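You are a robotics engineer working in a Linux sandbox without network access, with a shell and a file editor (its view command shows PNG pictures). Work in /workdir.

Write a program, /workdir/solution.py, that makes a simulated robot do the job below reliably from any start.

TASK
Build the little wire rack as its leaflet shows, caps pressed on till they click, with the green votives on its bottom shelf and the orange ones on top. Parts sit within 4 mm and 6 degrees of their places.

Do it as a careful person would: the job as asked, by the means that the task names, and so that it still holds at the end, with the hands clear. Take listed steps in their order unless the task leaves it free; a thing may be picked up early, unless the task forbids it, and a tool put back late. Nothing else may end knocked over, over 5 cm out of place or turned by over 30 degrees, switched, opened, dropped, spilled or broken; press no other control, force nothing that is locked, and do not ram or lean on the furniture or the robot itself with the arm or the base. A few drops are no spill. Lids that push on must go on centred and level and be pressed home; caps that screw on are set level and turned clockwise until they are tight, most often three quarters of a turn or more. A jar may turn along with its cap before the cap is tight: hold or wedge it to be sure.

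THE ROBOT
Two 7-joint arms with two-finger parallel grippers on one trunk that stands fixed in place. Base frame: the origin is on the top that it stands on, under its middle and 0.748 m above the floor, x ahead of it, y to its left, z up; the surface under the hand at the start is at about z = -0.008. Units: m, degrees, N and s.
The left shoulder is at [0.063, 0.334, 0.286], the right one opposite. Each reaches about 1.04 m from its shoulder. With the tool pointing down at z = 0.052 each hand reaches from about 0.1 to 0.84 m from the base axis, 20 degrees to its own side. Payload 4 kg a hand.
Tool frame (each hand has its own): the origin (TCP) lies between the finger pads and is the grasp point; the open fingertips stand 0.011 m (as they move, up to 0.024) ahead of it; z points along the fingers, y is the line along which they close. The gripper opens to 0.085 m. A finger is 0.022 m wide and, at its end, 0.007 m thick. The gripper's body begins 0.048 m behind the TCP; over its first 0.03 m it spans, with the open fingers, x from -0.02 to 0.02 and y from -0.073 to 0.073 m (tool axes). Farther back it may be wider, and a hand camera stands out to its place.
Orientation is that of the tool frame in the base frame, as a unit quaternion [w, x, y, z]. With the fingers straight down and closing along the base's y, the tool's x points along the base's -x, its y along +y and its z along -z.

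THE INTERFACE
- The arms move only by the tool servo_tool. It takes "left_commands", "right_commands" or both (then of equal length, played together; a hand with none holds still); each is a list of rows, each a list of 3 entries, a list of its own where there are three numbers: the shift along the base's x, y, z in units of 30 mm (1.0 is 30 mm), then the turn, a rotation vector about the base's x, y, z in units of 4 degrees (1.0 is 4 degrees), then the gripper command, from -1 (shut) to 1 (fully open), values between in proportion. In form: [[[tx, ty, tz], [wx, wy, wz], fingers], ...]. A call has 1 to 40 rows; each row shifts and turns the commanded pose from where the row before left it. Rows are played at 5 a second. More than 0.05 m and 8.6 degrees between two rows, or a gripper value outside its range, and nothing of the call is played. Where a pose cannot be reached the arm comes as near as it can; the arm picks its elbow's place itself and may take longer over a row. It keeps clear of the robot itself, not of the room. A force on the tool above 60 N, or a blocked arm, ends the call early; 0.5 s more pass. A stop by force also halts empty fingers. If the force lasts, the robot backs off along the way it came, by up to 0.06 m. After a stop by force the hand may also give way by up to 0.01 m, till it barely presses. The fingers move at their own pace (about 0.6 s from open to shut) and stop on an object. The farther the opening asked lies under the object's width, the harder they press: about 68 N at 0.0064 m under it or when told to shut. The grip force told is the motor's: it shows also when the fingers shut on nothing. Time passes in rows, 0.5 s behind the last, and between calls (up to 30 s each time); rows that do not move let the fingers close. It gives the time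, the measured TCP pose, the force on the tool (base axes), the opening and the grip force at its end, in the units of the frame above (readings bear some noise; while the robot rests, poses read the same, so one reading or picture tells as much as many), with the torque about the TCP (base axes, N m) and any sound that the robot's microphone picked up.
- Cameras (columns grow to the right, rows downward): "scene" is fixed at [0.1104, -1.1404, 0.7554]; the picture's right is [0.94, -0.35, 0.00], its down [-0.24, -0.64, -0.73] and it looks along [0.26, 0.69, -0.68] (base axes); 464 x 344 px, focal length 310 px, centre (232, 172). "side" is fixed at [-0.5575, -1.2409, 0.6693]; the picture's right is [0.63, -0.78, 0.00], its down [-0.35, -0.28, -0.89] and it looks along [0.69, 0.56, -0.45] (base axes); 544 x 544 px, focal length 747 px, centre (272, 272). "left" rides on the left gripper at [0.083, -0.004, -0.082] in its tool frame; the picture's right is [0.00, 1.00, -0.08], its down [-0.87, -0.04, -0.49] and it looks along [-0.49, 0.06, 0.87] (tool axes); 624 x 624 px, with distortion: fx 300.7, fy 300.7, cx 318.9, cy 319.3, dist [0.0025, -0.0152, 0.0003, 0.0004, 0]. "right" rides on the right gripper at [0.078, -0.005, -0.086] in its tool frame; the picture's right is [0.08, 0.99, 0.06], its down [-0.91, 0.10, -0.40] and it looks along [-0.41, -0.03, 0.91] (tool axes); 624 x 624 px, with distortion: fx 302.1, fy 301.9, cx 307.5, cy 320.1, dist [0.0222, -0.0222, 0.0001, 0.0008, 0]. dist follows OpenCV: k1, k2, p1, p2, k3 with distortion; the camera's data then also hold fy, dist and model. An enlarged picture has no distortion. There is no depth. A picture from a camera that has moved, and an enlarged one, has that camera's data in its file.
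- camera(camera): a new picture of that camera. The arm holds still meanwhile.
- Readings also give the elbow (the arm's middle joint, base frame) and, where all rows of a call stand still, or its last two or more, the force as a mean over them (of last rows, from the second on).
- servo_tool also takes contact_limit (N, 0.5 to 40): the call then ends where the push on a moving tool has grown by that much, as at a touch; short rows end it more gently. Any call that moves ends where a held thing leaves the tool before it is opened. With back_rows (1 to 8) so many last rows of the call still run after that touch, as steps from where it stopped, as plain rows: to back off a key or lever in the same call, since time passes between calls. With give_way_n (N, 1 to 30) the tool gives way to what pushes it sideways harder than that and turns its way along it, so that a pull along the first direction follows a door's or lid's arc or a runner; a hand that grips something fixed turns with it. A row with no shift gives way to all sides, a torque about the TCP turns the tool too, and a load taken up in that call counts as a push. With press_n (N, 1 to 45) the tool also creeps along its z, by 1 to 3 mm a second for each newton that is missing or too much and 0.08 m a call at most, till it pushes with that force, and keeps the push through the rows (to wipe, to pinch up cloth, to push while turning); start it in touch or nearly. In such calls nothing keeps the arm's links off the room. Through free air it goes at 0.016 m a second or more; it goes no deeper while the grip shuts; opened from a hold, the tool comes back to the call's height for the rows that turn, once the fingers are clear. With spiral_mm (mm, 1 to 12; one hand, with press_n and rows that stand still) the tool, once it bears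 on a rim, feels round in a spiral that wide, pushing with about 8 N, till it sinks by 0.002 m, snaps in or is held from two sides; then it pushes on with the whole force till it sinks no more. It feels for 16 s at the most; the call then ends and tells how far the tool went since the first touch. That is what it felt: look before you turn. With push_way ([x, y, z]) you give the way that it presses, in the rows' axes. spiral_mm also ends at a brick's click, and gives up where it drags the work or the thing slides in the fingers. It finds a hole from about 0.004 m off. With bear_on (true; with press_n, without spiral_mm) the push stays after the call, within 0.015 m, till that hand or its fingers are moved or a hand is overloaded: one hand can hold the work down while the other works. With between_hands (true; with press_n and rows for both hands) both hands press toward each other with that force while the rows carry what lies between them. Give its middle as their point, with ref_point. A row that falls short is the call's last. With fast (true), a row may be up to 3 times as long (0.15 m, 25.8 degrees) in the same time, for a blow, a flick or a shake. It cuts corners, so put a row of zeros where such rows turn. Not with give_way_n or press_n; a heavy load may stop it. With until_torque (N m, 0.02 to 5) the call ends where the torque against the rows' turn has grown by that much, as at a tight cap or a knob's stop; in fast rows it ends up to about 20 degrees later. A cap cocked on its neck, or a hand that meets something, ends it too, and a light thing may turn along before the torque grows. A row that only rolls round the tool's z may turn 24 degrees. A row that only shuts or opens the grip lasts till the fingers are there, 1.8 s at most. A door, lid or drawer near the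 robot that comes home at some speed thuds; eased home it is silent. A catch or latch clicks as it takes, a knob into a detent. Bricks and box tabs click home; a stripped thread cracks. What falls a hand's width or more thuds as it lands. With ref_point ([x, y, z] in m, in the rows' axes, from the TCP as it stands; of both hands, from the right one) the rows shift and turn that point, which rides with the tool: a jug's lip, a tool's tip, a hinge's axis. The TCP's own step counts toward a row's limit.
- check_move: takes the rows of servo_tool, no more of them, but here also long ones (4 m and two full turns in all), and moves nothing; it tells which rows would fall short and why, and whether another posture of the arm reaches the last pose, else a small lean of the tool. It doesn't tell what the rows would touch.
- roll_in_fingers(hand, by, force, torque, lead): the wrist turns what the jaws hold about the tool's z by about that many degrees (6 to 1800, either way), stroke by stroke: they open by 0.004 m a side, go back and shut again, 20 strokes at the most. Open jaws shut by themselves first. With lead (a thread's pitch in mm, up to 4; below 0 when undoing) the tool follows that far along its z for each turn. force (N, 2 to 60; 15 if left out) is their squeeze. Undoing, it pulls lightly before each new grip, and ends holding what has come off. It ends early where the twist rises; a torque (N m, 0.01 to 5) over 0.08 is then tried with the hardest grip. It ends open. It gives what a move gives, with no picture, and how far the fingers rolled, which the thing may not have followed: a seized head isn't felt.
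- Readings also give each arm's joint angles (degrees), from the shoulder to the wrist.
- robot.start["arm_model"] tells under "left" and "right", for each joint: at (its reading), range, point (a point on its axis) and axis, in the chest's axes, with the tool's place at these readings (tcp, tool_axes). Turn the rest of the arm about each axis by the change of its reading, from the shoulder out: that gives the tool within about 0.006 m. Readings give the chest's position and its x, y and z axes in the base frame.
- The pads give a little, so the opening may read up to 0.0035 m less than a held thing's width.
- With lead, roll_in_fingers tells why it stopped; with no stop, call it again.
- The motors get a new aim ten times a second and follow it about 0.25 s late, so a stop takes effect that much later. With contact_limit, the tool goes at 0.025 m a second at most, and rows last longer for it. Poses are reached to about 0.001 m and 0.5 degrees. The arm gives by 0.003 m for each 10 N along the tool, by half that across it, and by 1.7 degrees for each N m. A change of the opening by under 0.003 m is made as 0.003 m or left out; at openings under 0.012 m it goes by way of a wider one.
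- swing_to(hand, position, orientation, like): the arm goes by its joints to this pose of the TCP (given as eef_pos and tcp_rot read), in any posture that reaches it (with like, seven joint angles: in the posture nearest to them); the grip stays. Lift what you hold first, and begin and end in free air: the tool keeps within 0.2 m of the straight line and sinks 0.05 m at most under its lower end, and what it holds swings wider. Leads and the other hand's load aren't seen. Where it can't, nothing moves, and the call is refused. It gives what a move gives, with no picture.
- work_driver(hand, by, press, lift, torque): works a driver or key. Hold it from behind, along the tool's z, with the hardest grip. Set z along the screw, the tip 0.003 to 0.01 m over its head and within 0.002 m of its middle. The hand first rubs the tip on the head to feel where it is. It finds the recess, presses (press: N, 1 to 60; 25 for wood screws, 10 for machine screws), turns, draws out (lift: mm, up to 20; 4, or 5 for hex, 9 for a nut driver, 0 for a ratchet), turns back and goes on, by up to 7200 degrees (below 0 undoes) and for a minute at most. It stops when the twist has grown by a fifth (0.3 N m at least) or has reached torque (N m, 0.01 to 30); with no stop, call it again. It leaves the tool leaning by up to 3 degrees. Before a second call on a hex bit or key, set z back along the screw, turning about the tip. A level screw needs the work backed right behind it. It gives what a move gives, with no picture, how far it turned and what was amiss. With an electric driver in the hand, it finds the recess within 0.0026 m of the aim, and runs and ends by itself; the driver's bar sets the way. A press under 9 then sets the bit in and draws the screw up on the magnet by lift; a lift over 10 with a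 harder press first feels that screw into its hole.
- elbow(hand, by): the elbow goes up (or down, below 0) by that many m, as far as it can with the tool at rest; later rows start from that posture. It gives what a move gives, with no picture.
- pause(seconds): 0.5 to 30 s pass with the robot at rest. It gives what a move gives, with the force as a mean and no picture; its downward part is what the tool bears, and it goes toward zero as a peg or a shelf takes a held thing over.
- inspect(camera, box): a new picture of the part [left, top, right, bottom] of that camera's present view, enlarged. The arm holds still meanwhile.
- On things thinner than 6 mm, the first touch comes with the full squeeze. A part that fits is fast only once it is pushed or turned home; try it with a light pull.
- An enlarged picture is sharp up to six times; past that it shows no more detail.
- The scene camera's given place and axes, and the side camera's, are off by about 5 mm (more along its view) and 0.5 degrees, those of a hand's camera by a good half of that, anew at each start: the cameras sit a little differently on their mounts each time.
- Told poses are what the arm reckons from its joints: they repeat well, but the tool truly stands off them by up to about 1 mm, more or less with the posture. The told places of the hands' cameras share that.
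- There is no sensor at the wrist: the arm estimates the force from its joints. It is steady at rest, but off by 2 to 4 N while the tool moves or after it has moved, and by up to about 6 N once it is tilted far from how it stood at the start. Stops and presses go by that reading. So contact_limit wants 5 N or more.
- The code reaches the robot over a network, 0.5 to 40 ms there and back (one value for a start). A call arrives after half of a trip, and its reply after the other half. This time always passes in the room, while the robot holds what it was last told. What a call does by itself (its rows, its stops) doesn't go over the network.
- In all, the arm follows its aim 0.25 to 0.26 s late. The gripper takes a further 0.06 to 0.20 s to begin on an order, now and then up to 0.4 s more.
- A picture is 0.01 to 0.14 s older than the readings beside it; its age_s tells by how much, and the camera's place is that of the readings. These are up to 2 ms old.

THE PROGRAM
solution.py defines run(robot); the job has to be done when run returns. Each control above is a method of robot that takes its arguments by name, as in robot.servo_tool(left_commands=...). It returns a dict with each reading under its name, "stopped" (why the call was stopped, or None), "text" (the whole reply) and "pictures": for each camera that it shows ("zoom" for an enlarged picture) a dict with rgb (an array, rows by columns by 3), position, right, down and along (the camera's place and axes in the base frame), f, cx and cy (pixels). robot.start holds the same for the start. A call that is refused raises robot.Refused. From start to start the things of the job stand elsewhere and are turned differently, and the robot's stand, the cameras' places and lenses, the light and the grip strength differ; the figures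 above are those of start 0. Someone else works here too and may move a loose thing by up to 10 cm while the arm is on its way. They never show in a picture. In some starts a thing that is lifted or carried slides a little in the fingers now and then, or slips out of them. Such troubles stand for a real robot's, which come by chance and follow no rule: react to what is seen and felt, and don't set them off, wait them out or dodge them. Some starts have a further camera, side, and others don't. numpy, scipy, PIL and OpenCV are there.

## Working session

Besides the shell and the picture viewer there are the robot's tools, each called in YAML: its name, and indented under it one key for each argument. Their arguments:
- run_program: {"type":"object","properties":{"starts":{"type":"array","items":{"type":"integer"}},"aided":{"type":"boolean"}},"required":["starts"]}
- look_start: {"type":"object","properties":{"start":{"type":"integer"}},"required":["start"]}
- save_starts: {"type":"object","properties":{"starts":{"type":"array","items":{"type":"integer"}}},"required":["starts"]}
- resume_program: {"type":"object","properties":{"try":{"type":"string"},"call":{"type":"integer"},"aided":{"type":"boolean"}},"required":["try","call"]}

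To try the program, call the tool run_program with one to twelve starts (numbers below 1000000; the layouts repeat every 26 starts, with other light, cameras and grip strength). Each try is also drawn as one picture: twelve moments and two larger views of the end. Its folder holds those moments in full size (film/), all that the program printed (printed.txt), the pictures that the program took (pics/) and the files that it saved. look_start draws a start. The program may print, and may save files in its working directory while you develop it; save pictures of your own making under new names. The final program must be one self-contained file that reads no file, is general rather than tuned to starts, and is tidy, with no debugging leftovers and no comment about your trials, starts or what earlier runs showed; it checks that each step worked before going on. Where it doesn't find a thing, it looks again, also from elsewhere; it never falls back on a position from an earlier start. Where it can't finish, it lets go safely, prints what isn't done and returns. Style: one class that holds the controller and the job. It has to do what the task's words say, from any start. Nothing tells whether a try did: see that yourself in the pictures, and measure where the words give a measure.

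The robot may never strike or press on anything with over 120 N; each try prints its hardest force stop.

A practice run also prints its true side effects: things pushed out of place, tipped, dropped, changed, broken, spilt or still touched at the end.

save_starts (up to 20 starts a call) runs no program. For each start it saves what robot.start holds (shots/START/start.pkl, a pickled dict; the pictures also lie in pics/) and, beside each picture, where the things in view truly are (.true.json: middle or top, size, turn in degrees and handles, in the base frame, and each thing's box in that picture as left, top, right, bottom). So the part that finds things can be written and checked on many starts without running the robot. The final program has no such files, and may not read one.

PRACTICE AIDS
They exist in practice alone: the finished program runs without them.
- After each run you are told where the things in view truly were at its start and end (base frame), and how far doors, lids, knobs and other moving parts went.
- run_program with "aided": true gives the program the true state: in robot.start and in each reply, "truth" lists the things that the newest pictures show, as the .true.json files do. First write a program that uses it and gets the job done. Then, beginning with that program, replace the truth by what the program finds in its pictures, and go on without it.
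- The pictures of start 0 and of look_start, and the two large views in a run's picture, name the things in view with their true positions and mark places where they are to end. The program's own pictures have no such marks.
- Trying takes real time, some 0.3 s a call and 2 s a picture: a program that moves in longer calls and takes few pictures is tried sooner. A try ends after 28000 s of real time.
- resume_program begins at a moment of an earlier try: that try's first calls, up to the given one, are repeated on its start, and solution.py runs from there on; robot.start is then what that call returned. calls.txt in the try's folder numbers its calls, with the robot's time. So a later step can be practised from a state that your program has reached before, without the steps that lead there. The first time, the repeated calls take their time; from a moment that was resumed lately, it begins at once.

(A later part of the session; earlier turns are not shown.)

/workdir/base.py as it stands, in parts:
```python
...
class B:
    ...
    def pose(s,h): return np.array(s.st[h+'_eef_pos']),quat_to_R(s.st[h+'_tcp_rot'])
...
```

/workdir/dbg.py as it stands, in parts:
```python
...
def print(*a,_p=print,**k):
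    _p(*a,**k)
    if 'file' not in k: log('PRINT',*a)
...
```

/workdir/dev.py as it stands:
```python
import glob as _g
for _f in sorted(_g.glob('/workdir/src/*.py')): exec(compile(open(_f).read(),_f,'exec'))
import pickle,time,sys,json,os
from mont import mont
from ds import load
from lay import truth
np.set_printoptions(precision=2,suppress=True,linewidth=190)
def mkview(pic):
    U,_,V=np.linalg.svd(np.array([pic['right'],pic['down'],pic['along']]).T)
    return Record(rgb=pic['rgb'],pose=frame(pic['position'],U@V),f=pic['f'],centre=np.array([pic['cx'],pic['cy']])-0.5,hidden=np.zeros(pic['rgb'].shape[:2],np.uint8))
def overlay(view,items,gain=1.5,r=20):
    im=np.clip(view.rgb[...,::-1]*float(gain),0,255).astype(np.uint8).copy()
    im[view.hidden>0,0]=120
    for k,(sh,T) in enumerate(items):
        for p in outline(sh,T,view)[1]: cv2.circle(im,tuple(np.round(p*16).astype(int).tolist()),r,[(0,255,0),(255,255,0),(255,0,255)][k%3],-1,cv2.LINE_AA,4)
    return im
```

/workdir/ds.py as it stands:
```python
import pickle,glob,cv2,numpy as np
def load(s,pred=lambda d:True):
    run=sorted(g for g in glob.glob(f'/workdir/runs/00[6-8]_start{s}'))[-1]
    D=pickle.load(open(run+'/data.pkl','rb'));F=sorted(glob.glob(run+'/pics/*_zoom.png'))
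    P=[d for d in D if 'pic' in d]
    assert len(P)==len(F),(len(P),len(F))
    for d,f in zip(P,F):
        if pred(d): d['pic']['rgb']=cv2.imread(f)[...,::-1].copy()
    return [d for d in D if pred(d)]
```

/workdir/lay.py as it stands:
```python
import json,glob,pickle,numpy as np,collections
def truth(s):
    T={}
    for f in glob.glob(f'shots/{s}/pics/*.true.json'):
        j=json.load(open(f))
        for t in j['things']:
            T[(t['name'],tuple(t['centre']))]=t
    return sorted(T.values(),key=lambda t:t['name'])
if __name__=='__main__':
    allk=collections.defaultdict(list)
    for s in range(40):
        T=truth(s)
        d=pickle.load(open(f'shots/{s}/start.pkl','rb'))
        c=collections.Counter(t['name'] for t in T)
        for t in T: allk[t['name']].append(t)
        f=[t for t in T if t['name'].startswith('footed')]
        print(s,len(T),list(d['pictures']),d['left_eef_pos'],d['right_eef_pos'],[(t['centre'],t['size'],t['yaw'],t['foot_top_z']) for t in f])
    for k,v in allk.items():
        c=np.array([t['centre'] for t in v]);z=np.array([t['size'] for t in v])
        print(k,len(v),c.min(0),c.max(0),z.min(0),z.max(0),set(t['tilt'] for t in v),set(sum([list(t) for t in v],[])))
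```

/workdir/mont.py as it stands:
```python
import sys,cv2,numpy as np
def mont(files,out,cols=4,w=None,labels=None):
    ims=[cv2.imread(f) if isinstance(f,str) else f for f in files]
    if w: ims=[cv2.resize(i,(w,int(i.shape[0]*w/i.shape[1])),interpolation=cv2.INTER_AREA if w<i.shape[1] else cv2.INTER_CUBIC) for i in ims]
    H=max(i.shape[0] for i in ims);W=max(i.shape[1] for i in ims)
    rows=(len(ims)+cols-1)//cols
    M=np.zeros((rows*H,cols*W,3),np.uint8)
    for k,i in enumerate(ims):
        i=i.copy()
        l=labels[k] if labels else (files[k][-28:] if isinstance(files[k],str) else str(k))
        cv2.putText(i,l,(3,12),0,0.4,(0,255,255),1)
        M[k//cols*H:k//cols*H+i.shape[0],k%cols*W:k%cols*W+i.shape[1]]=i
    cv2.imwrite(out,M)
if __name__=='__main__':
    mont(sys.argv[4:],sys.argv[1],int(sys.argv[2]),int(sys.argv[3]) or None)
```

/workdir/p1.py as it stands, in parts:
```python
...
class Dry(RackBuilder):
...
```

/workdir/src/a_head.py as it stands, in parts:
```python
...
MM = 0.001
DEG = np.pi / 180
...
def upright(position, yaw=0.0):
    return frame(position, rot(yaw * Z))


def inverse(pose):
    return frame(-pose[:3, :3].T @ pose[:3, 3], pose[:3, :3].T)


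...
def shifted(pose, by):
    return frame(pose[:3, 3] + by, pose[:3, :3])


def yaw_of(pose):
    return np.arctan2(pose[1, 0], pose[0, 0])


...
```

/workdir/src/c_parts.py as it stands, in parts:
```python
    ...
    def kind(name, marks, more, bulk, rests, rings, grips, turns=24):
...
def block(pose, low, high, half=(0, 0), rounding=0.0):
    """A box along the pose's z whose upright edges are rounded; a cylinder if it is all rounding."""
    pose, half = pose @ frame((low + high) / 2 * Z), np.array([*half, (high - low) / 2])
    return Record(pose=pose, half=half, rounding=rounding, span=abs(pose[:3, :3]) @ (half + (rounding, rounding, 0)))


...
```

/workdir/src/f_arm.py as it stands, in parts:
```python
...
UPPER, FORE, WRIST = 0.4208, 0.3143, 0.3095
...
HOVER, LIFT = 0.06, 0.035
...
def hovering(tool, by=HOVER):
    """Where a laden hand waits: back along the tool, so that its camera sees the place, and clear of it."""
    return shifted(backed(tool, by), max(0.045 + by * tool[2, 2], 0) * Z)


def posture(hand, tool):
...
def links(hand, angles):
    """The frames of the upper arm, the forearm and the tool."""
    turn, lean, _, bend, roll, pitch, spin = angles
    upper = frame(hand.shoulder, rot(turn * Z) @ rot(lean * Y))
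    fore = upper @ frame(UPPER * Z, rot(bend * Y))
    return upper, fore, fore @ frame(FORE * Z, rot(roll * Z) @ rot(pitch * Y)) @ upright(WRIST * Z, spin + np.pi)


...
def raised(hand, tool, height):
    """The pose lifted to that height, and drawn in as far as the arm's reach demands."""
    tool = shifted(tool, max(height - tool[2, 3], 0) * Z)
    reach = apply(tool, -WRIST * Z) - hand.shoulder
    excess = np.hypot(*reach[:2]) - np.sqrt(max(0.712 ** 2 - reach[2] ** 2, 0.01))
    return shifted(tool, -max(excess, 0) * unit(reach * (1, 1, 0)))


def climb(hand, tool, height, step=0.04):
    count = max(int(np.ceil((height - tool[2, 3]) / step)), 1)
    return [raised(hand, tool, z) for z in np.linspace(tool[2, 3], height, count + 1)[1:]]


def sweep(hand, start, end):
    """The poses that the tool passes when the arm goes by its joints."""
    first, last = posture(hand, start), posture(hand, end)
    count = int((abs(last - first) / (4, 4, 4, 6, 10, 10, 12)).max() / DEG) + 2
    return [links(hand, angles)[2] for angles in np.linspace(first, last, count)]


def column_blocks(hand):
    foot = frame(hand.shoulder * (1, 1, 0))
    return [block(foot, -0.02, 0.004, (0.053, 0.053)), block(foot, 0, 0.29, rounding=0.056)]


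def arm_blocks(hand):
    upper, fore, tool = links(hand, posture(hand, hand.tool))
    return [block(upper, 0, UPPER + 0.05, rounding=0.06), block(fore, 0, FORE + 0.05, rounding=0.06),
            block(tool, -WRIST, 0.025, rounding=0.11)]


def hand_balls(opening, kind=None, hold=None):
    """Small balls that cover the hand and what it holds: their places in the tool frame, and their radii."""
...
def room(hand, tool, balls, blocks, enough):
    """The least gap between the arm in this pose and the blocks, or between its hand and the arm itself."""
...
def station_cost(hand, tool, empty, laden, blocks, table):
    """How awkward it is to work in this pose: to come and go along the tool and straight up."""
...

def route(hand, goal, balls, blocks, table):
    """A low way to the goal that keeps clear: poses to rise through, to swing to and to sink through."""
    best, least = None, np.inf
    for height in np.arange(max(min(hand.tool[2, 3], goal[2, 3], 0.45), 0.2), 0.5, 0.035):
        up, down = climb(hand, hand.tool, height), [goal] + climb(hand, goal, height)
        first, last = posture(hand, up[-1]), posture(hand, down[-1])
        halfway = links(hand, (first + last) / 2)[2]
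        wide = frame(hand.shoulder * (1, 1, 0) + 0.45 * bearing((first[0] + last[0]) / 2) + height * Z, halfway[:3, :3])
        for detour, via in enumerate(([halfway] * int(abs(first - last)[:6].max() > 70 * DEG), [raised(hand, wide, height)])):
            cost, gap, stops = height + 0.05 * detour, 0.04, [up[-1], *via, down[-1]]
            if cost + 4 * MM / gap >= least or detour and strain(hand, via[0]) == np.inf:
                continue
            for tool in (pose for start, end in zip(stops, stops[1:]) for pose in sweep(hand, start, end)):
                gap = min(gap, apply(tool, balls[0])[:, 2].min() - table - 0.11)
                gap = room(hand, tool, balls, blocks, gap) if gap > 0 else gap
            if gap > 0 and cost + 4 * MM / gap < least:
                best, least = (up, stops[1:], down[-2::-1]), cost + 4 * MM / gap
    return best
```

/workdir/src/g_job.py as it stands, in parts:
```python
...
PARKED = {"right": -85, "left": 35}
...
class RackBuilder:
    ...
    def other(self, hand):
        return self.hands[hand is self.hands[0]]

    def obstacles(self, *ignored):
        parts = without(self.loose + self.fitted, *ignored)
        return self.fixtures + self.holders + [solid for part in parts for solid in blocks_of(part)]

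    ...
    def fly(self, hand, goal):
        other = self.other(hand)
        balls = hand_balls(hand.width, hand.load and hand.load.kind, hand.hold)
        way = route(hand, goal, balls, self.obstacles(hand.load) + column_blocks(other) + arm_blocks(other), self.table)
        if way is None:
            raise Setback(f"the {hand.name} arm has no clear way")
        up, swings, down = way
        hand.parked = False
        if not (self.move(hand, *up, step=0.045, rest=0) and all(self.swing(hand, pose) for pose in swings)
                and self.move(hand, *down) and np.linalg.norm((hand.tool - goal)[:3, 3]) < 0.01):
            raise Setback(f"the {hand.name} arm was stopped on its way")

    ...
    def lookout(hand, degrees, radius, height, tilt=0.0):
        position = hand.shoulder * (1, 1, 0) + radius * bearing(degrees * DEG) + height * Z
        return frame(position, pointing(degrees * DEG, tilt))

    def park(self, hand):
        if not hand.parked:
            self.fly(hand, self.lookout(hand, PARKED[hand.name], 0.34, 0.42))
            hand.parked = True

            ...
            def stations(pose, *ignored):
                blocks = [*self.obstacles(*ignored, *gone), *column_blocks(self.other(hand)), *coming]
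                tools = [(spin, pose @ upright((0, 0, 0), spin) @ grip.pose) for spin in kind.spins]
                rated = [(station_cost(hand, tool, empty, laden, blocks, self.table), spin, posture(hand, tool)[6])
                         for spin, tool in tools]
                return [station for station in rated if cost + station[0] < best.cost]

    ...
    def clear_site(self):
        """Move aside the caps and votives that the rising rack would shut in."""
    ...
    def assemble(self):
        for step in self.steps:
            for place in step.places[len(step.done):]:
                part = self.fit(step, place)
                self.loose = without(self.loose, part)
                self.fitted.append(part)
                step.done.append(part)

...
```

```bash
cd /workdir && sed -n 290,540p src/g_job.py
```

```text
                rated = [(station_cost(hand, tool, empty, laden, blocks, self.table), spin, posture(hand, tool)[6])
                         for spin, tool in tools]
                return [station for station in rated if cost + station[0] < best.cost]

            ends = stations(self.rack.pose @ place, *parts[:len(parts) == 1])
            for part in parts if ends else ():
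                for start, end in itertools.product(stations(part.pose, part), ends):
                    total = cost + start[0] + end[0] + 0.1 * abs(start[2] - end[2])
                    if total < best.cost:
                        best = Record(cost=total, hand=hand, part=part, grip=grip, spin=upright((0, 0, 0), start[1]),
                                      place=place @ upright((0, 0, 0), end[1]))
        return best

    def free_places(self):
        """A few places on the table, in the rack's frame, that lie among the kit's parts and have the most room."""
        blocks = self.obstacles() + [solid for hand in self.hands for solid in column_blocks(hand)]
        middle, rated, points = np.mean([solid.pose[:3, 3] for solid in self.holders], axis=0), [], []
        for x, y in itertools.product(np.arange(-0.36, 0.37, 0.02), repeat=2):
            point = np.array([middle[0] + x, middle[1] + y, self.table])
            if cv2.pointPolygonTest(self.ground, point[:2].tolist(), False) > 0:
                space = min(clearance(point[None] + 0.01 * Z, blocks, enough=0.08), apart(point, self.rack.pose[:3, 3]) - 0.13,
                            *(apart(point, hand.shoulder) - 0.2 for hand in self.hands))
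                rated += [(space - 0.1 * np.hypot(x, y), point)] * int(space > 0.035)
        for _, point in sorted(rated, key=lambda item: -item[0]):
            points += [point] * all(apart(point, other) > 0.07 for other in points)
        return [inverse(self.rack.pose) @ frame(point) for point in points[:6]]

    # ------------------------------------------------------------ handling a part

    def locate(self, hand, part, marks, needed=1):
        pose = self.measure(hand, marks, part.pose, 8 * MM, part.kind.slack * (1, 1, 4 if needed > 1 else 1, 1, 1, 1), needed)
        if pose is None:
            raise Setback(f"a {part.kind.name} is not where it should be")
        return pose

    def look_at(self, part, hands):
        hand = self.look_from_above(part.pose, part.kind.whole.at.mean(0), hands)
        return self.locate(hand, part, part.kind.marks, min(len(part.kind.marks), 3))

    def pick(self, plan):
        hand, part, grip, kind = plan.hand, plan.part, plan.grip, plan.part.kind
        station = plan.spin @ grip.pose
        if len(kind.spins) == 2:
            part.pose = self.look_at(part, [hand])
        self.travel(hand, backed(part.pose @ station))
        pose = self.locate(hand, part, kind.held or kind.waiting)
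        if len(kind.spins) > 2:
            part.pose = pose
        elif apart((pose @ station)[:3, 3], (part.pose @ station)[:3, 3]) > 2.5 * MM:
            raise Setback(f"a {kind.name} has moved")
        tool, hand.grip, hand.opening = part.pose @ station, grip, grip.opening
        self.move(hand, backed(tool, 0.04), step=0.008)
        self.move(hand, tool, step=0.004, contact_limit=10)
        if np.linalg.norm((hand.tool - tool)[:3, 3]) > 2.5 * MM:
            raise Setback(f"the fingers met something on their way to a {kind.name}")
        self.set_fingers(hand, grip.width - 5 * MM if kind.name == "votive" else 0.0)
        if not max(grip.width - 4 * MM, MM) < hand.width < grip.width + 3 * MM:
            raise Setback(f"the fingers missed a {kind.name}")
        hand.load, hand.hold = part, inverse(hand.tool) @ part.pose @ plan.spin
        hand.hold[1, 3] = inverse(grip.pose)[1, 3]
        plan.origin = inverse(self.rack.pose) @ part.pose @ plan.spin
        self.move(hand, shifted(hand.tool, LIFT * Z), step=0.006, rest=0)

    def press(self, hand, force, done):
        """Push down a little harder each time, without drifting sideways, till done() or the force is reached."""
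        start, pushed = hand.tool[:3, 3], np.zeros(3)
        while not done() and hand.force[2] < force and pushed[2] > -0.035:
            shift = 0.7 * (start - hand.tool[:3, 3]) * (1, 1, 0) - 1.5 * MM * Z
            pushed += shift
            if not self.move(hand, shifted(hand.tool, shift), rest=1):
                return
        sunk = (start - hand.tool[:3, 3]) * Z
        if pushed.any():
            self.move(hand, shifted(hand.tool, -pushed - sunk), step=3 * MM)

    def seat(self, hand, tool, depth):
        """Lower the held part till it bears, feeling round if it catches; tells whether the tool got to the pose."""
        def proud():
            return (hand.tool - tool)[2, 3]

        self.move(hand, shifted(tool, (depth + 0.012) * Z), step=0.008)
        self.move(hand, shifted(tool, (depth + 0.004) * Z))
        free, lowest = hand.force[2], tool[2, 3] - 7 * MM
        bears = self.touch_down(hand, lowest)
        if depth and proud() > 3 * MM:
            self.move(hand, rest=5, press_n=10, spiral_mm=3, push_way=[0, 0, -1])
            bears = proud() > -3 * MM and self.touch_down(hand, lowest)
        if bears and proud() < depth - 3 * MM:
            self.press(hand, free + 15, lambda: proud() < 1.5 * MM)
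        return bears and -5 * MM < proud() < 3.5 * MM

    def put(self, hand, step, place):
        """Bring the held part to the place and seat it. If it can't be seen in the fingers, try to either side too."""
        kind = hand.load.kind
        footprint = blocks_of(Record(kind=kind, pose=place))
        seats = [mark for mark in step.marks if clearance(mark.offset[None], footprint) < MM]
        for aside in 0, 5 * MM, -5 * MM:
            self.travel(hand, hovering(self.rack.pose @ place @ inverse(hand.hold), 0.1 if kind.name == "shelf" else 0.065))
            seen = self.feel(hand)
            nearest = sorted(seats, key=lambda mark: apart(apply(self.rack.pose, mark.offset), apply(hand.tool, 0.08 * X)))
            for mark in nearest[:2]:
                if (pose := self.measure(hand, [mark], self.rack.pose, 6 * MM, STANDING * (1, 1, 0, 0, 0, 0))) is not None:
                    self.set_rack(pose)
                    break
            tool = self.rack.pose @ place @ inverse(hand.hold) @ frame((not seen) * aside * X)
            if self.seat(hand, tool, step.depth):
                return
            self.move(hand, shifted(hand.tool, ((tool - hand.tool)[2, 3] + step.depth + 0.015) * Z), step=0.006)
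        raise Setback(f"a {kind.name} would not go into its place")

    def release(self, hand):
        hand.load = None
        if hand.grip:
            opening, hand.grip = hand.grip.opening, None
            self.set_fingers(hand, max(opening, hand.width + 3 * MM))
            self.move(hand, backed(hand.tool, 0.02), backed(hand.tool), step=0.008)

    def put_back(self, plan):
        """Free the hand after a setback: what it still holds goes back to where it came from, or onto the table."""
        hand, holder = plan.hand, Record(depth=STUD * MM * bool(plan.part.kind.rests), marks=[])
        for step, place in [(holder, plan.origin), *((SET_DOWN, place) for place in self.free_places())] if hand.load else ():
            with contextlib.suppress(Setback):
                self.travel(hand, hovering(self.rack.pose @ place @ inverse(hand.hold)))
                self.seat(hand, self.rack.pose @ place @ inverse(hand.hold), step.depth)
                break
        self.release(hand)

    def click(self, hand, cap):
        """Press a cap home with the shut fingertips."""
        axes = hand.tool[:3, :3]
        tips = (-9 * MM * np.sign(round(axes[2, 0], 1)), 0, fingertip(0))
        tool = frame(apply(cap.pose, CAP * self.scale * MM * Z) - axes @ tips, axes)
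        self.set_fingers(hand, 0.0)
        for force in 46, 52:
            self.move(hand, shifted(tool, 0.012 * Z), step=0.008)
            self.move(hand, shifted(tool, 0.006 * Z))
            force += hand.force[2]
            if self.touch_down(hand, tool[2, 3] - 6 * MM):
                self.press(hand, force, lambda: self.clicked)
            self.move(hand, shifted(hand.tool, 0.01 * Z), backed(tool, 0.045), step=0.008)
            if self.clicked:
                return
        raise Setback("a cap did not click")

    def carry(self, plan, step=SET_DOWN):
        """Take the part to the place, and check that it sits there; tells whether it does."""
        hand, part = plan.hand, plan.part
        try:
            self.pick(plan)
            self.clicked = False
            self.put(hand, step, plan.place)
            self.release(hand)
            part.place, part.pose = plan.place, self.rack.pose @ plan.place
            part.kind = min(part.kind.attitudes, key=lambda kind: abs(tilt_of(kind.lie) - tilt_of(part.pose)))
            if part.kind.name == "cap" and step.depth:
                if not self.clicked:
                    self.click(hand, part)
                return True
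            pose = self.look_at(part, [hand]) if len(part.kind.spins) == 2 else self.locate(hand, part, part.kind.marks)
            if step is SET_DOWN:
                part.pose = pose
            elif not sits(part.kind, pose, part.pose):
                raise Setback(f"a {part.kind.name} is off its place")
            return True
        except Setback as setback:
            print(f"Setback: {setback}; looking again.")
            self.put_back(plan)
            self.find_again(part)
            return False

    # ------------------------------------------------------------ the steps

    def waiting_for(self, step):
        return [part for part in self.loose if part.kind is self.kit[step.name]
                and (not step.colour or (part.redness > 0.2) == (step.colour == "orange"))]

    def clear_site(self):
        """Move aside the caps and votives that the rising rack would shut in."""
        coming = [solid for step in self.steps[:5] for place in step.places
                  for solid in blocks_of(Record(kind=self.kit[step.name], pose=self.rack.pose @ place))]
        for step in self.steps[5], self.steps[7]:
            for _ in range(len(step.places) + 1):
                gone = [part for early in self.steps[:5] for part in self.waiting_for(early)]
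                near = [part for part in self.waiting_for(step) if apart(part.pose[:3, 3], self.rack.pose[:3, 3]) < 0.25]
                shut_in = [part for part in near if self.choose([part], frame(0.24 * Z), coming, gone).cost > 4]
                plans = (self.choose(shut_in, place) for place in self.free_places() if shut_in)
                plan = next((plan for plan in plans if plan.cost < np.inf), None)
                if not plan:
                    break
                self.carry(plan)

    def fit(self, step, place):
        """Get a part into this place of the rack."""
        for attempt in range(6):
            if attempt or not step.done:
                self.find_rack(step)
            parts = self.waiting_for(step)
            if not parts:
                raise Setback(f"no {step.name} is to be seen")
            plan = self.choose(parts, place)
            if plan.cost == np.inf:
                raise Setback(f"no hand can bring a {step.name} to its place")
            if self.carry(plan, step):
                return plan.part
        raise Setback(f"a {step.name} could not be fitted")

    def prepare(self):
        for hand in self.hands:
            self.move(hand, *climb(hand, hand.tool, 0.42))
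        self.survey()
        if self.missing("footed shelf"):
            raise Setback("the footed shelf is not to be seen")
        self.ground = cv2.convexHull(np.float32([part.pose[:2, 3] for part in self.loose]))
        self.rack = next(part for part in self.loose if part.kind.name == "footed shelf")
        self.rack.place, self.loose, self.fitted = np.eye(4), without(self.loose, self.rack), [self.rack]
        self.clear_site()

    def assemble(self):
        for step in self.steps:
            for place in step.places[len(step.done):]:
                part = self.fit(step, place)
                self.loose = without(self.loose, part)
                self.fitted.append(part)
                step.done.append(part)

    def build(self):
        try:
            self.prepare()
            self.assemble()
            print("The rack is built and stocked.")
        except (Setback, self.robot.Refused) as trouble:
            undone = [f"{len(step.places) - len(step.done)} x {step.colour or ''} {step.name}".replace("  ", " ")
                      for step in self.steps or make_steps(1.0) if len(step.done) < len(step.places)]
            print(f"Stopped: {trouble}. Not fitted: {', '.join(undone)}.")
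        for hand in self.hands:
            with contextlib.suppress(Setback, self.robot.Refused):
                self.release(hand)
                self.park(hand)


def run(robot):
    RackBuilder(robot).build()
```

```bash
cd /workdir && cat p1.py dbg.py lg.sh ov.sh
```

```text
# offline dry run of the planner on found/*.pkl
from dev import *
class Dry(RackBuilder):
    def __init__(s,n):
        F=pickle.load(open(f'found/{n}.pkl','rb'));st=pickle.load(open(f'shots/{n}/start.pkl','rb'))
        super().__init__(Record(start=st));s.scale,s.table=F['scale'],F['table'];s.kit=make_kit(s.scale);s.steps=make_steps(s.scale);s.out=[]
        boards=[Record(**b) for b in F['leaflets']]
        s.fixtures+=boards+[block(upright(b.pose[:3,3],yaw_of(b.pose))@frame(.28*Y),-1,1,(1.5,.2)) for b in boards[:1]]
        G=[np.array(t['centre']) for t in truth(n) if 'green' in t['name']]
        s.loose=[Record(kind=s.kit[k],pose=P,redness=float(min(apart(g,P[:3,3]) for g in G)>.01)) for k,P in F['parts']]
        s.rack=s.loose.pop([p.kind.name for p in s.loose].index('footed shelf'));s.rack.place=np.eye(4);s.fitted=[s.rack]
        s.note_holders(s.loose);s.ground=cv2.convexHull(np.float32([p.pose[:2,3] for p in s.loose+s.fitted]))
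        for h in s.hands: h.tool=s.lookout(h,PARKED[h.name],.34,.42);h.parked=h.side<0
    def move(s,h,*P,**k):
        if P: h.tool=P[-1]
        return True
    def swing(s,h,T): h.tool=T;return True
    def find_rack(s,st): s.look_from_above(s.rack.pose,np.mean([m.offset for m in st.marks],0),s.hands)
    def locate(s,h,p,*a): return p.pose
    def carry(s,P,st=None):
        h,part=P.hand,P.part;tag=part.kind.name[:3]+'>'*(not st)
        A=part.pose@P.spin@P.grip.pose;B=s.rack.pose@P.place@P.grip.pose;e=hand_balls(P.grip.opening)
        g=[room(h,A,e,s.obstacles(part),.02)/MM,room(h,B,e,s.obstacles(part),.02)/MM];t=180-tilt_of(A)/DEG
        if t>1 or min(g)<5 or h.side<0 or not st or 'she' in tag: s.out.append(f'{tag}{"L"*(h.side<0)}:{t:.0f}/{g[0]:.0f}/{g[1]:.0f}'+(f'/c{P.grip.cost:.0f}' if 'she' in tag else ''))
        h.width=P.grip.opening
        try:
            if len(part.kind.spins)==2: s.look_at(part,[h])
            s.travel(h,backed(A));h.load,h.hold,h.tool=part,inverse(P.grip.pose),shifted(A,LIFT*Z);s.travel(h,hovering(B,.1 if 'she' in tag else .065))
        except Setback as e: s.out.append(f'**{tag} {e}**')
        h.load=None;part.place=P.place;part.pose=s.rack.pose@P.place
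        part.kind=min(part.kind.attitudes,key=lambda k:abs(tilt_of(k.lie)-tilt_of(part.pose)));return True
if __name__=='__main__':
  for n in map(int,sys.argv[1:]):
    t=time.time();d=Dry(n)
    try: d.clear_site();d.assemble()
    except Setback as e: d.out.append(f'**{e}**')
    print(n,'%.0fs'%(time.time()-t),*[o for o in d.out if 'she' in o or '*' in o or '>' in o],flush=True)


# ======== development logging (not part of the final program)
import time as _t, os as _os, pickle as _pk, traceback as _tb, resource as _rs
cv2.setNumThreads(1)
np.set_printoptions(precision=1,suppress=True,linewidth=220,floatmode='fixed')
_LOG=open('log.txt','w',buffering=1);_S=Record(n=0,calls=0,clock=0,t0=_t.time(),pics=None,depth=0)
def log(*a): print(f'{_S.calls}|{_S.clock:.0f}',*a,file=_LOG)
def p6(T): return np.r_[T[:3,3]/MM,rotvec(T[:3,:3])/DEG]
def _wrap(name,before=None,after=None):
    f=getattr(RackBuilder,name,None)
    if f is None: return
    def g(s,*a,**k):
        if before: before(s,*a,**k)
        try: r=f(s,*a,**k)
        except Setback as e: log('!!',name,e);raise
        if after: after(s,r,*a,**k)
        return r
    setattr(RackBuilder,name,g)
class _Rob:
    def __init__(s,r): s._r=r
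    def __getattr__(s,name):
        f=getattr(s._r,name)
        if name not in('servo_tool','swing_to','inspect','pause','camera','check_move'): return f
        def g(**k):
            _S.calls+=1;r=f(**k);_S.clock=r.get('clock',_S.clock)
            if 'truth' in r and r['truth']: _S.truth=r['truth']
            if name in('inspect','camera','check_move'): return r
            h=k.get('hand') or [x for x in k if 'commands' in x][0][:-9]
            ex={a:v for a,v in r.items() if not a.startswith(('left','right','chest','text','pictures','truth','clock')) and v}
            if 'as much as was asked' in str(ex.get('stopped')): ex['stopped']='touch'
            ex={a:(v.split('): ')[-1][:40] if a=='stopped' else v) for a,v in ex.items() if not a.startswith('stopped in')}
            q=np.array(r[h+'_joint angles']).round().astype(int)
            log('   ',name[:5],h[0],np.array(r[h+'_eef_pos'])/MM,'F',np.array(r[h+'_ft_force']),'w',round(r[h+'_gripper_width']/MM,1),r[h+'_finger_force'],'q',q,'*' if ex else '',ex or '')
            return r
        return g
_sight=sight
def sight(view,mark,pose,reach,*a,**k):
    g=_sight(view,mark,pose,reach,*a,**k)
    if _S.pics is not None: _S.pics.append((view,mark,g))
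    return g
def _draw(view,items,name):
    im=view.rgb[...,::-1].astype(np.float32);im=np.clip(im*(120/max(np.median(im.max(2)),40)),0,255).astype(np.uint8).copy();im[(view.hidden>0)&(np.indices(view.hidden.shape).sum(0)%8==0),0]=200
    for (sh,T),col in zip(items,[(0,255,0),(0,0,255),(255,255,0)]):
        for p in outline(sh,T,view)[1]: cv2.circle(im,tuple(np.round(p*16).astype(int).tolist()),18,col,-1,cv2.LINE_AA,4)
    _os.makedirs('o',exist_ok=True);cv2.imwrite(f'o/{name}.jpg',im)
def _mb(s,*a,**k): _S.pics=[]
def _ma(s,r,hand,marks,pose,*a,**k):
    P,_S.pics=_S.pics,None;tag=_tb.extract_stack()[-3].name;n0=_S.n+1
    for v,m,g in P:
        _S.n+=1;_draw(v,([(m.shape,g.pose)] if g else [])+([(m.shape,r@frame(m.offset))] if r is not None else []),f'{_S.n:03d}')
    log('  M',tag,f'#{n0}','NONE' if r is None else p6(inverse(pose)@r),' '.join('-' if not g else f'{100*g.match:.0f}'+('' if r is None else f'/{np.linalg.norm(miss(g,apply(r,g.offset)))/MM:.1f}/{(apply(r,g.offset)-g.point)@unit(g.point-g.eye)/MM:.0f}') for v,m,g in P))
_wrap('measure',_mb,_ma)
def _sv(s,r,*a,**k):
    log('SURVEY',s.scale and round(s.scale,4),round(s.table/MM,1),[(p.kind.name[:2],int(100*p.match)) for p in s.loose],'MB',_rs.getrusage(0).ru_maxrss>>10,'real',int(_t.time()-_S.t0))
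    log('   ',[(p.kind.name[:2],*(p.pose[:2,3]/MM).round().astype(int).tolist()) for p in s.loose])
_wrap('survey',None,_sv)
_held_pose=held_pose
def held_pose(shots,whole,pose,slack,pivot):
    t=_t.process_time();r=_held_pose(shots,whole,pose,slack,pivot);n0=_S.n+1
    if not shots: return r
    for v,m in shots: _S.n+=1;_draw(v,[(whole,pose)]+([(whole,r)] if r is not None else []),f'{_S.n:03d}')
    log('  M feel',f'#{n0}','NONE' if r is None else p6(inverse(pose@pivot)@r@pivot),r is not None and int(100*edge_match(whole,r,[w for v,m in shots if (w:=window_on(v,whole,r,MM))])),'%.1fs'%(_t.process_time()-t))
    return r
def _save(s,*a,**k):
    _os.makedirs('st',exist_ok=True);d={k:v for k,v in vars(s).items() if k!='robot'};L=[h.lens for h in s.hands]
    for h in s.hands: h.lens=(None,*h.lens[1:])
    _pk.dump(d,open(f'st/{_S.calls}.pkl','wb'))
    for h,l in zip(s.hands,L): h.lens=l
def _cb(s,b,*a,**k):
    _save(s);A=b.part.pose@b.spin@b.grip.pose;B=s.rack.pose@b.place@b.grip.pose
    log('PLAN',b.part.kind.name,b.hand.name,b.part.pose[:3,3]/MM,'cost %.1f tilt %.0f %.0f part %.0f %.0f'%(b.cost,180-tilt_of(A)/DEG,180-tilt_of(B)/DEG,tilt_of(b.part.pose)/DEG,tilt_of(b.place)/DEG),'' if a else 'ASIDE')
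_wrap('carry',_cb,lambda s,r,*a,**k:log('CARRY',r));_wrap('find_again',_save)
_wrap('calibrate',None,lambda s,r,h:log('CAL',h.name,p6(h.mount@inverse(h.told_mount))))
_wrap('seat',None,lambda s,r,h,T,d:log('SEAT',r,(h.tool-T)[:3,3]/MM))
for _n in('pick','put','click','fly','locate'):_wrap(_n)
_wrap('find_rack',lambda s,st:log('STEP',st.name))
def print(*a,_p=print,**k):
    _p(*a,**k)
    if 'file' not in k: log('PRINT',*a)
_CFG=eval(open('/workdir/cfg.txt').read());_START=int('0'+(_os.getcwd().split('_start')+[''])[1])
if _CFG.get('state'):
    def _init(s,robot):
        vars(s).update(_pk.load(open('/workdir/runs/%s/st/%d.pkl'%_CFG['state'],'rb')));s.robot=robot;s.note(robot.start);_S.calls=_CFG['state'][1]
        for h in s.hands: h.lens=(np.zeros((624,624,3),np.uint8),*h.lens[1:])
        s.kit=make_kit(s.scale)
        for p in s.loose+s.fitted: p.kind=min(s.kit[p.kind.name].attitudes,key=lambda k:abs(tilt_of(k.lie)-tilt_of(p.kind.lie)))
        old,s.steps=s.steps,make_steps(s.scale)
        for a,b in zip(old,s.steps): b.done=a.done
    RackBuilder.__init__=_init;RackBuilder.prepare=lambda s:exec(_CFG.get('then',''),globals(),dict(s=s))
_run=run
def run(robot):
    try: _run(_Rob(robot))
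    except Exception: log(_tb.format_exc());raise
    finally: log('END real',int(_t.time()-_S.t0),'cpu',int(_t.process_time()),'MB',_rs.getrusage(0).ru_maxrss>>10)
# usage: lg.sh run from to
awk -F'|' -v a=$2 -v b=$3 '$1>=a && $1<=b' /workdir/runs/$1*/log.txt | sed 's/  */ /g;s/\[ /[/g' | if [ -z "$4" ]; then sed 's/ q \[[^]]*\]//'; else cat; fi | cut -c1-${W:-170}
# usage: ov.sh run n n n ...
r=$(ls -d /workdir/runs/$1*); shift; f=""; for n in "$@"; do f="$f $r/o/$(printf %03d $n).jpg"; done; python /workdir/mont.py /workdir/v/ov.png ${C:-4} ${S:-440} $f
```

```bash
cd /workdir && cat dev.py && python mont.py v/a.png 3 620 found/13.png found/17.png found/18.png && cat > p4.py <<'E'
from p1 import *
for n in map(int,sys.argv[1:]):
    d=Dry(n)
    print(n,'rack',d.rack.pose[:3,3]/MM,yaw_of(d.rack.pose)/DEG)
    for p in d.loose:
        if p.kind.name=='shelf':
            print(' shelf',p.pose[:3,3]/MM,yaw_of(p.pose)/DEG)
            for h in d.hands:
                for g in p.kind.grips:
                    e,l=hand_balls(g.opening),hand_balls(g.width,p.kind,inverse(g.pose))
                    B=d.obstacles(p)+column_blocks(d.other(h))
                    print('   ',h.name,g.cost,np.array([station_cost(h,P@upright((0,0,0),s)@g.pose,e,l,B,d.table) for P in (p.pose,d.rack.pose@d.steps[2].places[0],d.rack.pose@d.steps[4].places[0]) for s in p.kind.spins]))
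E
python p4.py 13 17 18
```

```text
import glob as _g
for _f in sorted(_g.glob('/workdir/src/*.py')): exec(compile(open(_f).read(),_f,'exec'))
import pickle,time,sys,json,os
from mont import mont
from ds import load
from lay import truth
np.set_printoptions(precision=2,suppress=True,linewidth=190)
def mkview(pic):
    U,_,V=np.linalg.svd(np.array([pic['right'],pic['down'],pic['along']]).T)
    return Record(rgb=pic['rgb'],pose=frame(pic['position'],U@V),f=pic['f'],centre=np.array([pic['cx'],pic['cy']])-0.5,hidden=np.zeros(pic['rgb'].shape[:2],np.uint8))
def overlay(view,items,gain=1.5,r=20):
    im=np.clip(view.rgb[...,::-1]*float(gain),0,255).astype(np.uint8).copy()
    im[view.hidden>0,0]=120
    for k,(sh,T) in enumerate(items):
        for p in outline(sh,T,view)[1]: cv2.circle(im,tuple(np.round(p*16).astype(int).tolist()),r,[(0,255,0),(255,255,0),(255,0,255)][k%3],-1,cv2.LINE_AA,4)
    return im
13 rack [209.18 -25.72  -1.81] 83.79503788855959
 shelf [245.31 208.75  -1.9 ] -9.112542359467842
    right 0.0 [0.76  inf 0.    inf 0.    inf]
    right 1.0 [0.6   inf  inf 0.16  inf 0.04]
    right 0.0 [0.59  inf 0.02 0.71 0.02 0.31]
    right 1.0 [1.15  inf 0.15 3.2  0.15 2.8 ]
    left 0.0 [0.76  inf 0.31 0.03 0.16 0.03]
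    left 1.0 [1.12  inf  inf 0.12  inf 0.12]
    left 0.0 [0.67  inf  inf  inf  inf  inf]
    left 1.0 [0.78  inf 0.03  inf 0.    inf]
 shelf [ 194.56 -303.34   -1.83] -94.25168362324632
    right 0.0 [inf inf  0. inf  0. inf]
    right 1.0 [ inf  inf  inf 0.16  inf 0.04]
    right 0.0 [ inf  inf 0.02 0.71 0.02 0.31]
    right 1.0 [ inf  inf 0.15 3.2  0.15 2.8 ]
    left 0.0 [ inf  inf 0.31 0.03 0.16 0.03]
    left 1.0 [ inf  inf  inf 0.12  inf 0.12]
    left 0.0 [ inf 1.58  inf  inf  inf  inf]
    left 1.0 [ inf 0.98 0.03  inf 0.    inf]
17 rack [239.35 -69.32  -3.99] -96.45639456748137
 shelf [250.46 212.07  -4.  ] 45.7577312895517
    right 0.0 [0.66 1.11  inf 0.    inf 0.  ]
    right 1.0 [0.77 0.99 0.19 0.45 0.05 0.45]
    right 0.0 [ inf  inf 0.96 0.03 0.33 0.03]
    right 1.0 [ inf  inf 0.87 0.12 0.24 0.12]
    left 0.0 [ inf 1.57 0.03 0.15 0.03 0.11]
    left 1.0 [ inf 1.37 0.11 0.08 0.11 0.04]
    left 0.0 [ inf  inf 0.21  inf 0.21  inf]
    left 1.0 [ inf  inf 0.72 0.   0.72 0.  ]
 shelf [ 193.48 -345.15   -3.27] -92.98822993429746
    right 0.0 [inf inf inf  0. inf  0.]
    right 1.0 [ inf  inf 0.19 0.45 0.05 0.45]
    right 0.0 [ inf  inf 0.96 0.03 0.33 0.03]
    right 1.0 [ inf  inf 0.87 0.12 0.24 0.12]
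    left 0.0 [ inf  inf 0.03 0.15 0.03 0.11]
    left 1.0 [ inf  inf 0.11 0.08 0.11 0.04]
    left 0.0 [ inf 1.16 0.21  inf 0.21  inf]
    left 1.0 [ inf 0.61 0.72 0.   0.72 0.  ]
18 rack [ 224.97 -308.19   -4.51] 77.90311170705169
 shelf [ 191.02 -104.61   -5.14] -7.996731505261075
    right 0.0 [0.77  inf  inf 0.94 0.35 0.44]
    right 1.0 [0.7   inf  inf 0.73  inf 0.23]
    right 0.0 [1.21  inf 0.36  inf 0.17  inf]
    right 1.0 [ inf  inf 0.31  inf 0.12  inf]
    left 0.0 [0.62  inf 0.13  inf 0.13  inf]
    left 1.0 [ inf  inf 0.33  inf 0.03  inf]
    left 0.0 [0.84  inf  inf  inf  inf  inf]
    left 1.0 [0.76  inf 0.    inf 0.    inf]
 shelf [ 206.32 -604.33   -4.19] -109.99660199680113
    right 0.0 [0.64  inf  inf 0.94 0.35 0.44]
    right 1.0 [0.65  inf  inf 0.73  inf 0.23]
    right 0.0 [0.63  inf 0.36  inf 0.17  inf]
    right 1.0 [ inf  inf 0.31  inf 0.12  inf]
    left 0.0 [ inf  inf 0.13  inf 0.13  inf]
    left 1.0 [ inf  inf 0.33  inf 0.03  inf]
    left 0.0 [inf inf inf inf inf inf]
    left 1.0 [inf inf  0. inf  0. inf]
```

View /workdir/v/a.png

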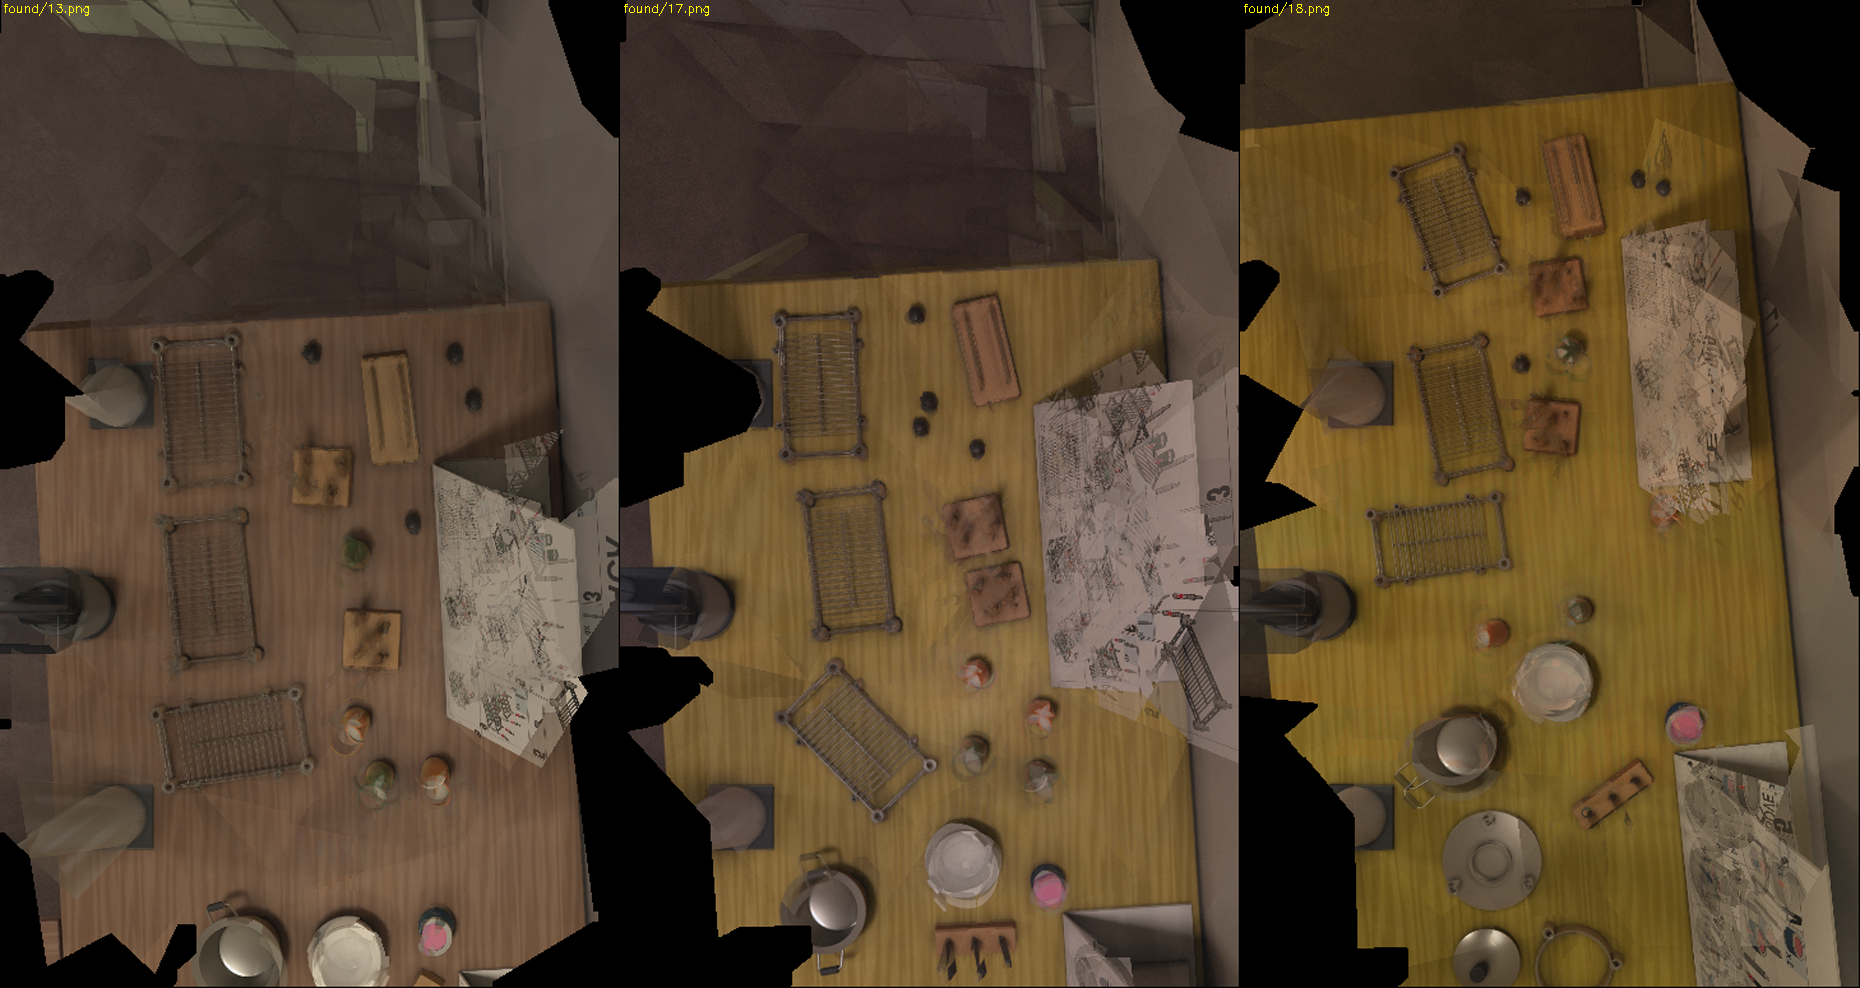

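```bash
cd /workdir && python - <<'E'
import re
p='src/g_job.py';s=open(p).read()
old=s[s.index("            ends = stations(self.rack.pose @ place"):s.index("    def free_places")]
new='''            ends = stations(self.rack.pose @ place, *parts[:len(parts) == 1])
            plans = [Record(cost=cost + start[0] + end[0] + 0.1 * abs(start[2] - end[2]), hand=hand, part=part, grip=grip,
                            spin=upright((0, 0, 0), start[1]), place=place @ upright((0, 0, 0), end[1]))
                     for part in parts if ends for start, end in itertools.product(stations(part.pose, part), ends)]
            plans = sorted(plans, key=lambda plan: plan.cost)[:3]
            best = next((plan for plan in plans if plan.cost < best.cost and self.passable(plan, laden, gone)), best)
        return best

    def passable(self, plan, laden, gone):
        """Whether the laden arm has a way from the part to the place, past the other arm where that parks."""
        start, end = plan.part.pose @ plan.spin @ plan.grip.pose, self.rack.pose @ plan.place @ plan.grip.pose
        other = self.other(plan.hand)
        blocks = self.obstacles(plan.part, *gone) + arm_blocks(other, self.parking(other))
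        return bool(route(plan.hand, shifted(start, LIFT * Z), hovering(end), laden, blocks, self.table))

'''
s=s.replace(old,new)
s=s.replace('''        way = route(hand, goal, balls, self.obstacles(hand.load) + column_blocks(other) + arm_blocks(other), self.table)''','''        way = route(hand, hand.tool, goal, balls, self.obstacles(hand.load) + arm_blocks(other, other.tool), self.table)''')
s=s.replace('''    def park(self, hand):
        if not hand.parked:
            self.fly(hand, self.lookout(hand, PARKED[hand.name], 0.34, 0.42))''','''    def parking(self, hand):
        return self.lookout(hand, PARKED[hand.name], 0.34, 0.42)

    def park(self, hand):
        if not hand.parked:
            self.fly(hand, self.parking(hand))''')
open(p,'w').write(s)
p='src/f_arm.py';s=open(p).read()
s=s.replace('''def arm_blocks(hand):
    upper, fore, tool = links(hand, posture(hand, hand.tool))
    return [block(upper, 0, UPPER + 0.05, rounding=0.06), block(fore, 0, FORE + 0.05, rounding=0.06),
            block(tool, -WRIST, 0.025, rounding=0.11)]''','''def arm_blocks(hand, tool):
    upper, fore, _ = links(hand, posture(hand, tool))
    return [block(upper, 0, UPPER + 0.05, rounding=0.06), block(fore, 0, FORE + 0.05, rounding=0.06),
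            block(tool, -WRIST, 0.025, rounding=0.11), *column_blocks(hand)]''')
s=s.replace("def route(hand, goal, balls","def route(hand, start, goal, balls").replace("min(hand.tool[2, 3], goal[2, 3], 0.45)","min(start[2, 3], goal[2, 3], 0.45)").replace("climb(hand, hand.tool, height), [goal]","climb(hand, start, height), [goal]")
s=s.replace("for tool in (pose for start, end in zip(stops, stops[1:]) for pose in sweep(hand, start, end)):","for tool in (pose for leg in zip(stops, stops[1:]) for pose in sweep(hand, *leg)):")
open(p,'w').write(s)
E
cat > p5.py <<'E'
from p1 import *
import p1,dev
_r=dev.route
def route2(hand,start,goal,balls,blocks,table):
    r=_r(hand,start,goal,balls,blocks,table)
    if r is None:
        print('FAIL',hand.name,start[:3,3],goal[:3,3],posture(hand,start)/DEG,posture(hand,goal)/DEG)
        for height in (.2,.3,.4,.48):
            a,b=raised(hand,start,height),raised(hand,goal,height)
            print(height,np.array([room(hand,t,balls,blocks,.04)/MM for t in sweep(hand,a,b)]).round(), np.array([min(room(hand,t,balls,B,.04) for t in sweep(hand,a,b))/MM for B in ([],blocks[:2],blocks[-5:])]).round())
    return r
dev.route=route2
d=Dry(int(sys.argv[1]));d.clear_site();d.assemble();print(d.out)
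E
python p5.py 18
```

```text
FAIL left [ 0.29 -0.07  0.05] [ 0.2  -0.2   0.18] [-59.51  39.37   0.   102.43   0.    38.2   -6.51] [ -75.75   38.21    0.     74.77    0.     67.02 -108.65]
0.2 [ 32.  40.  37.  14.  17.   5. -13.  -3.  21.  20.] [ 40.  20. -13.]
0.3 [ 32.  40.  33.  10.  13.   1. -13.  -5.  17.  20.] [ 40.  20. -13.]
0.4 [ 32.  40.  37.  13.  14.   5. -15.  -8.  14.  19.] [ 40.  19. -15.]
0.48 [ 32.  40.  40.  23.  14.  21.   2. -10.  -5.  12.] [ 40.  21. -10.]
['lonL:0/11/19', 'lon:18/14/20', 'votL:0/20/18', 'votL:18/20/20', 'she:0/20/4/c0', 'sho:18/16/20', 'she:0/20/4/c0', 'cap:9/12/9', 'cap:9/17/9', 'cap:18/20/10', 'vot:9/9/16']
```

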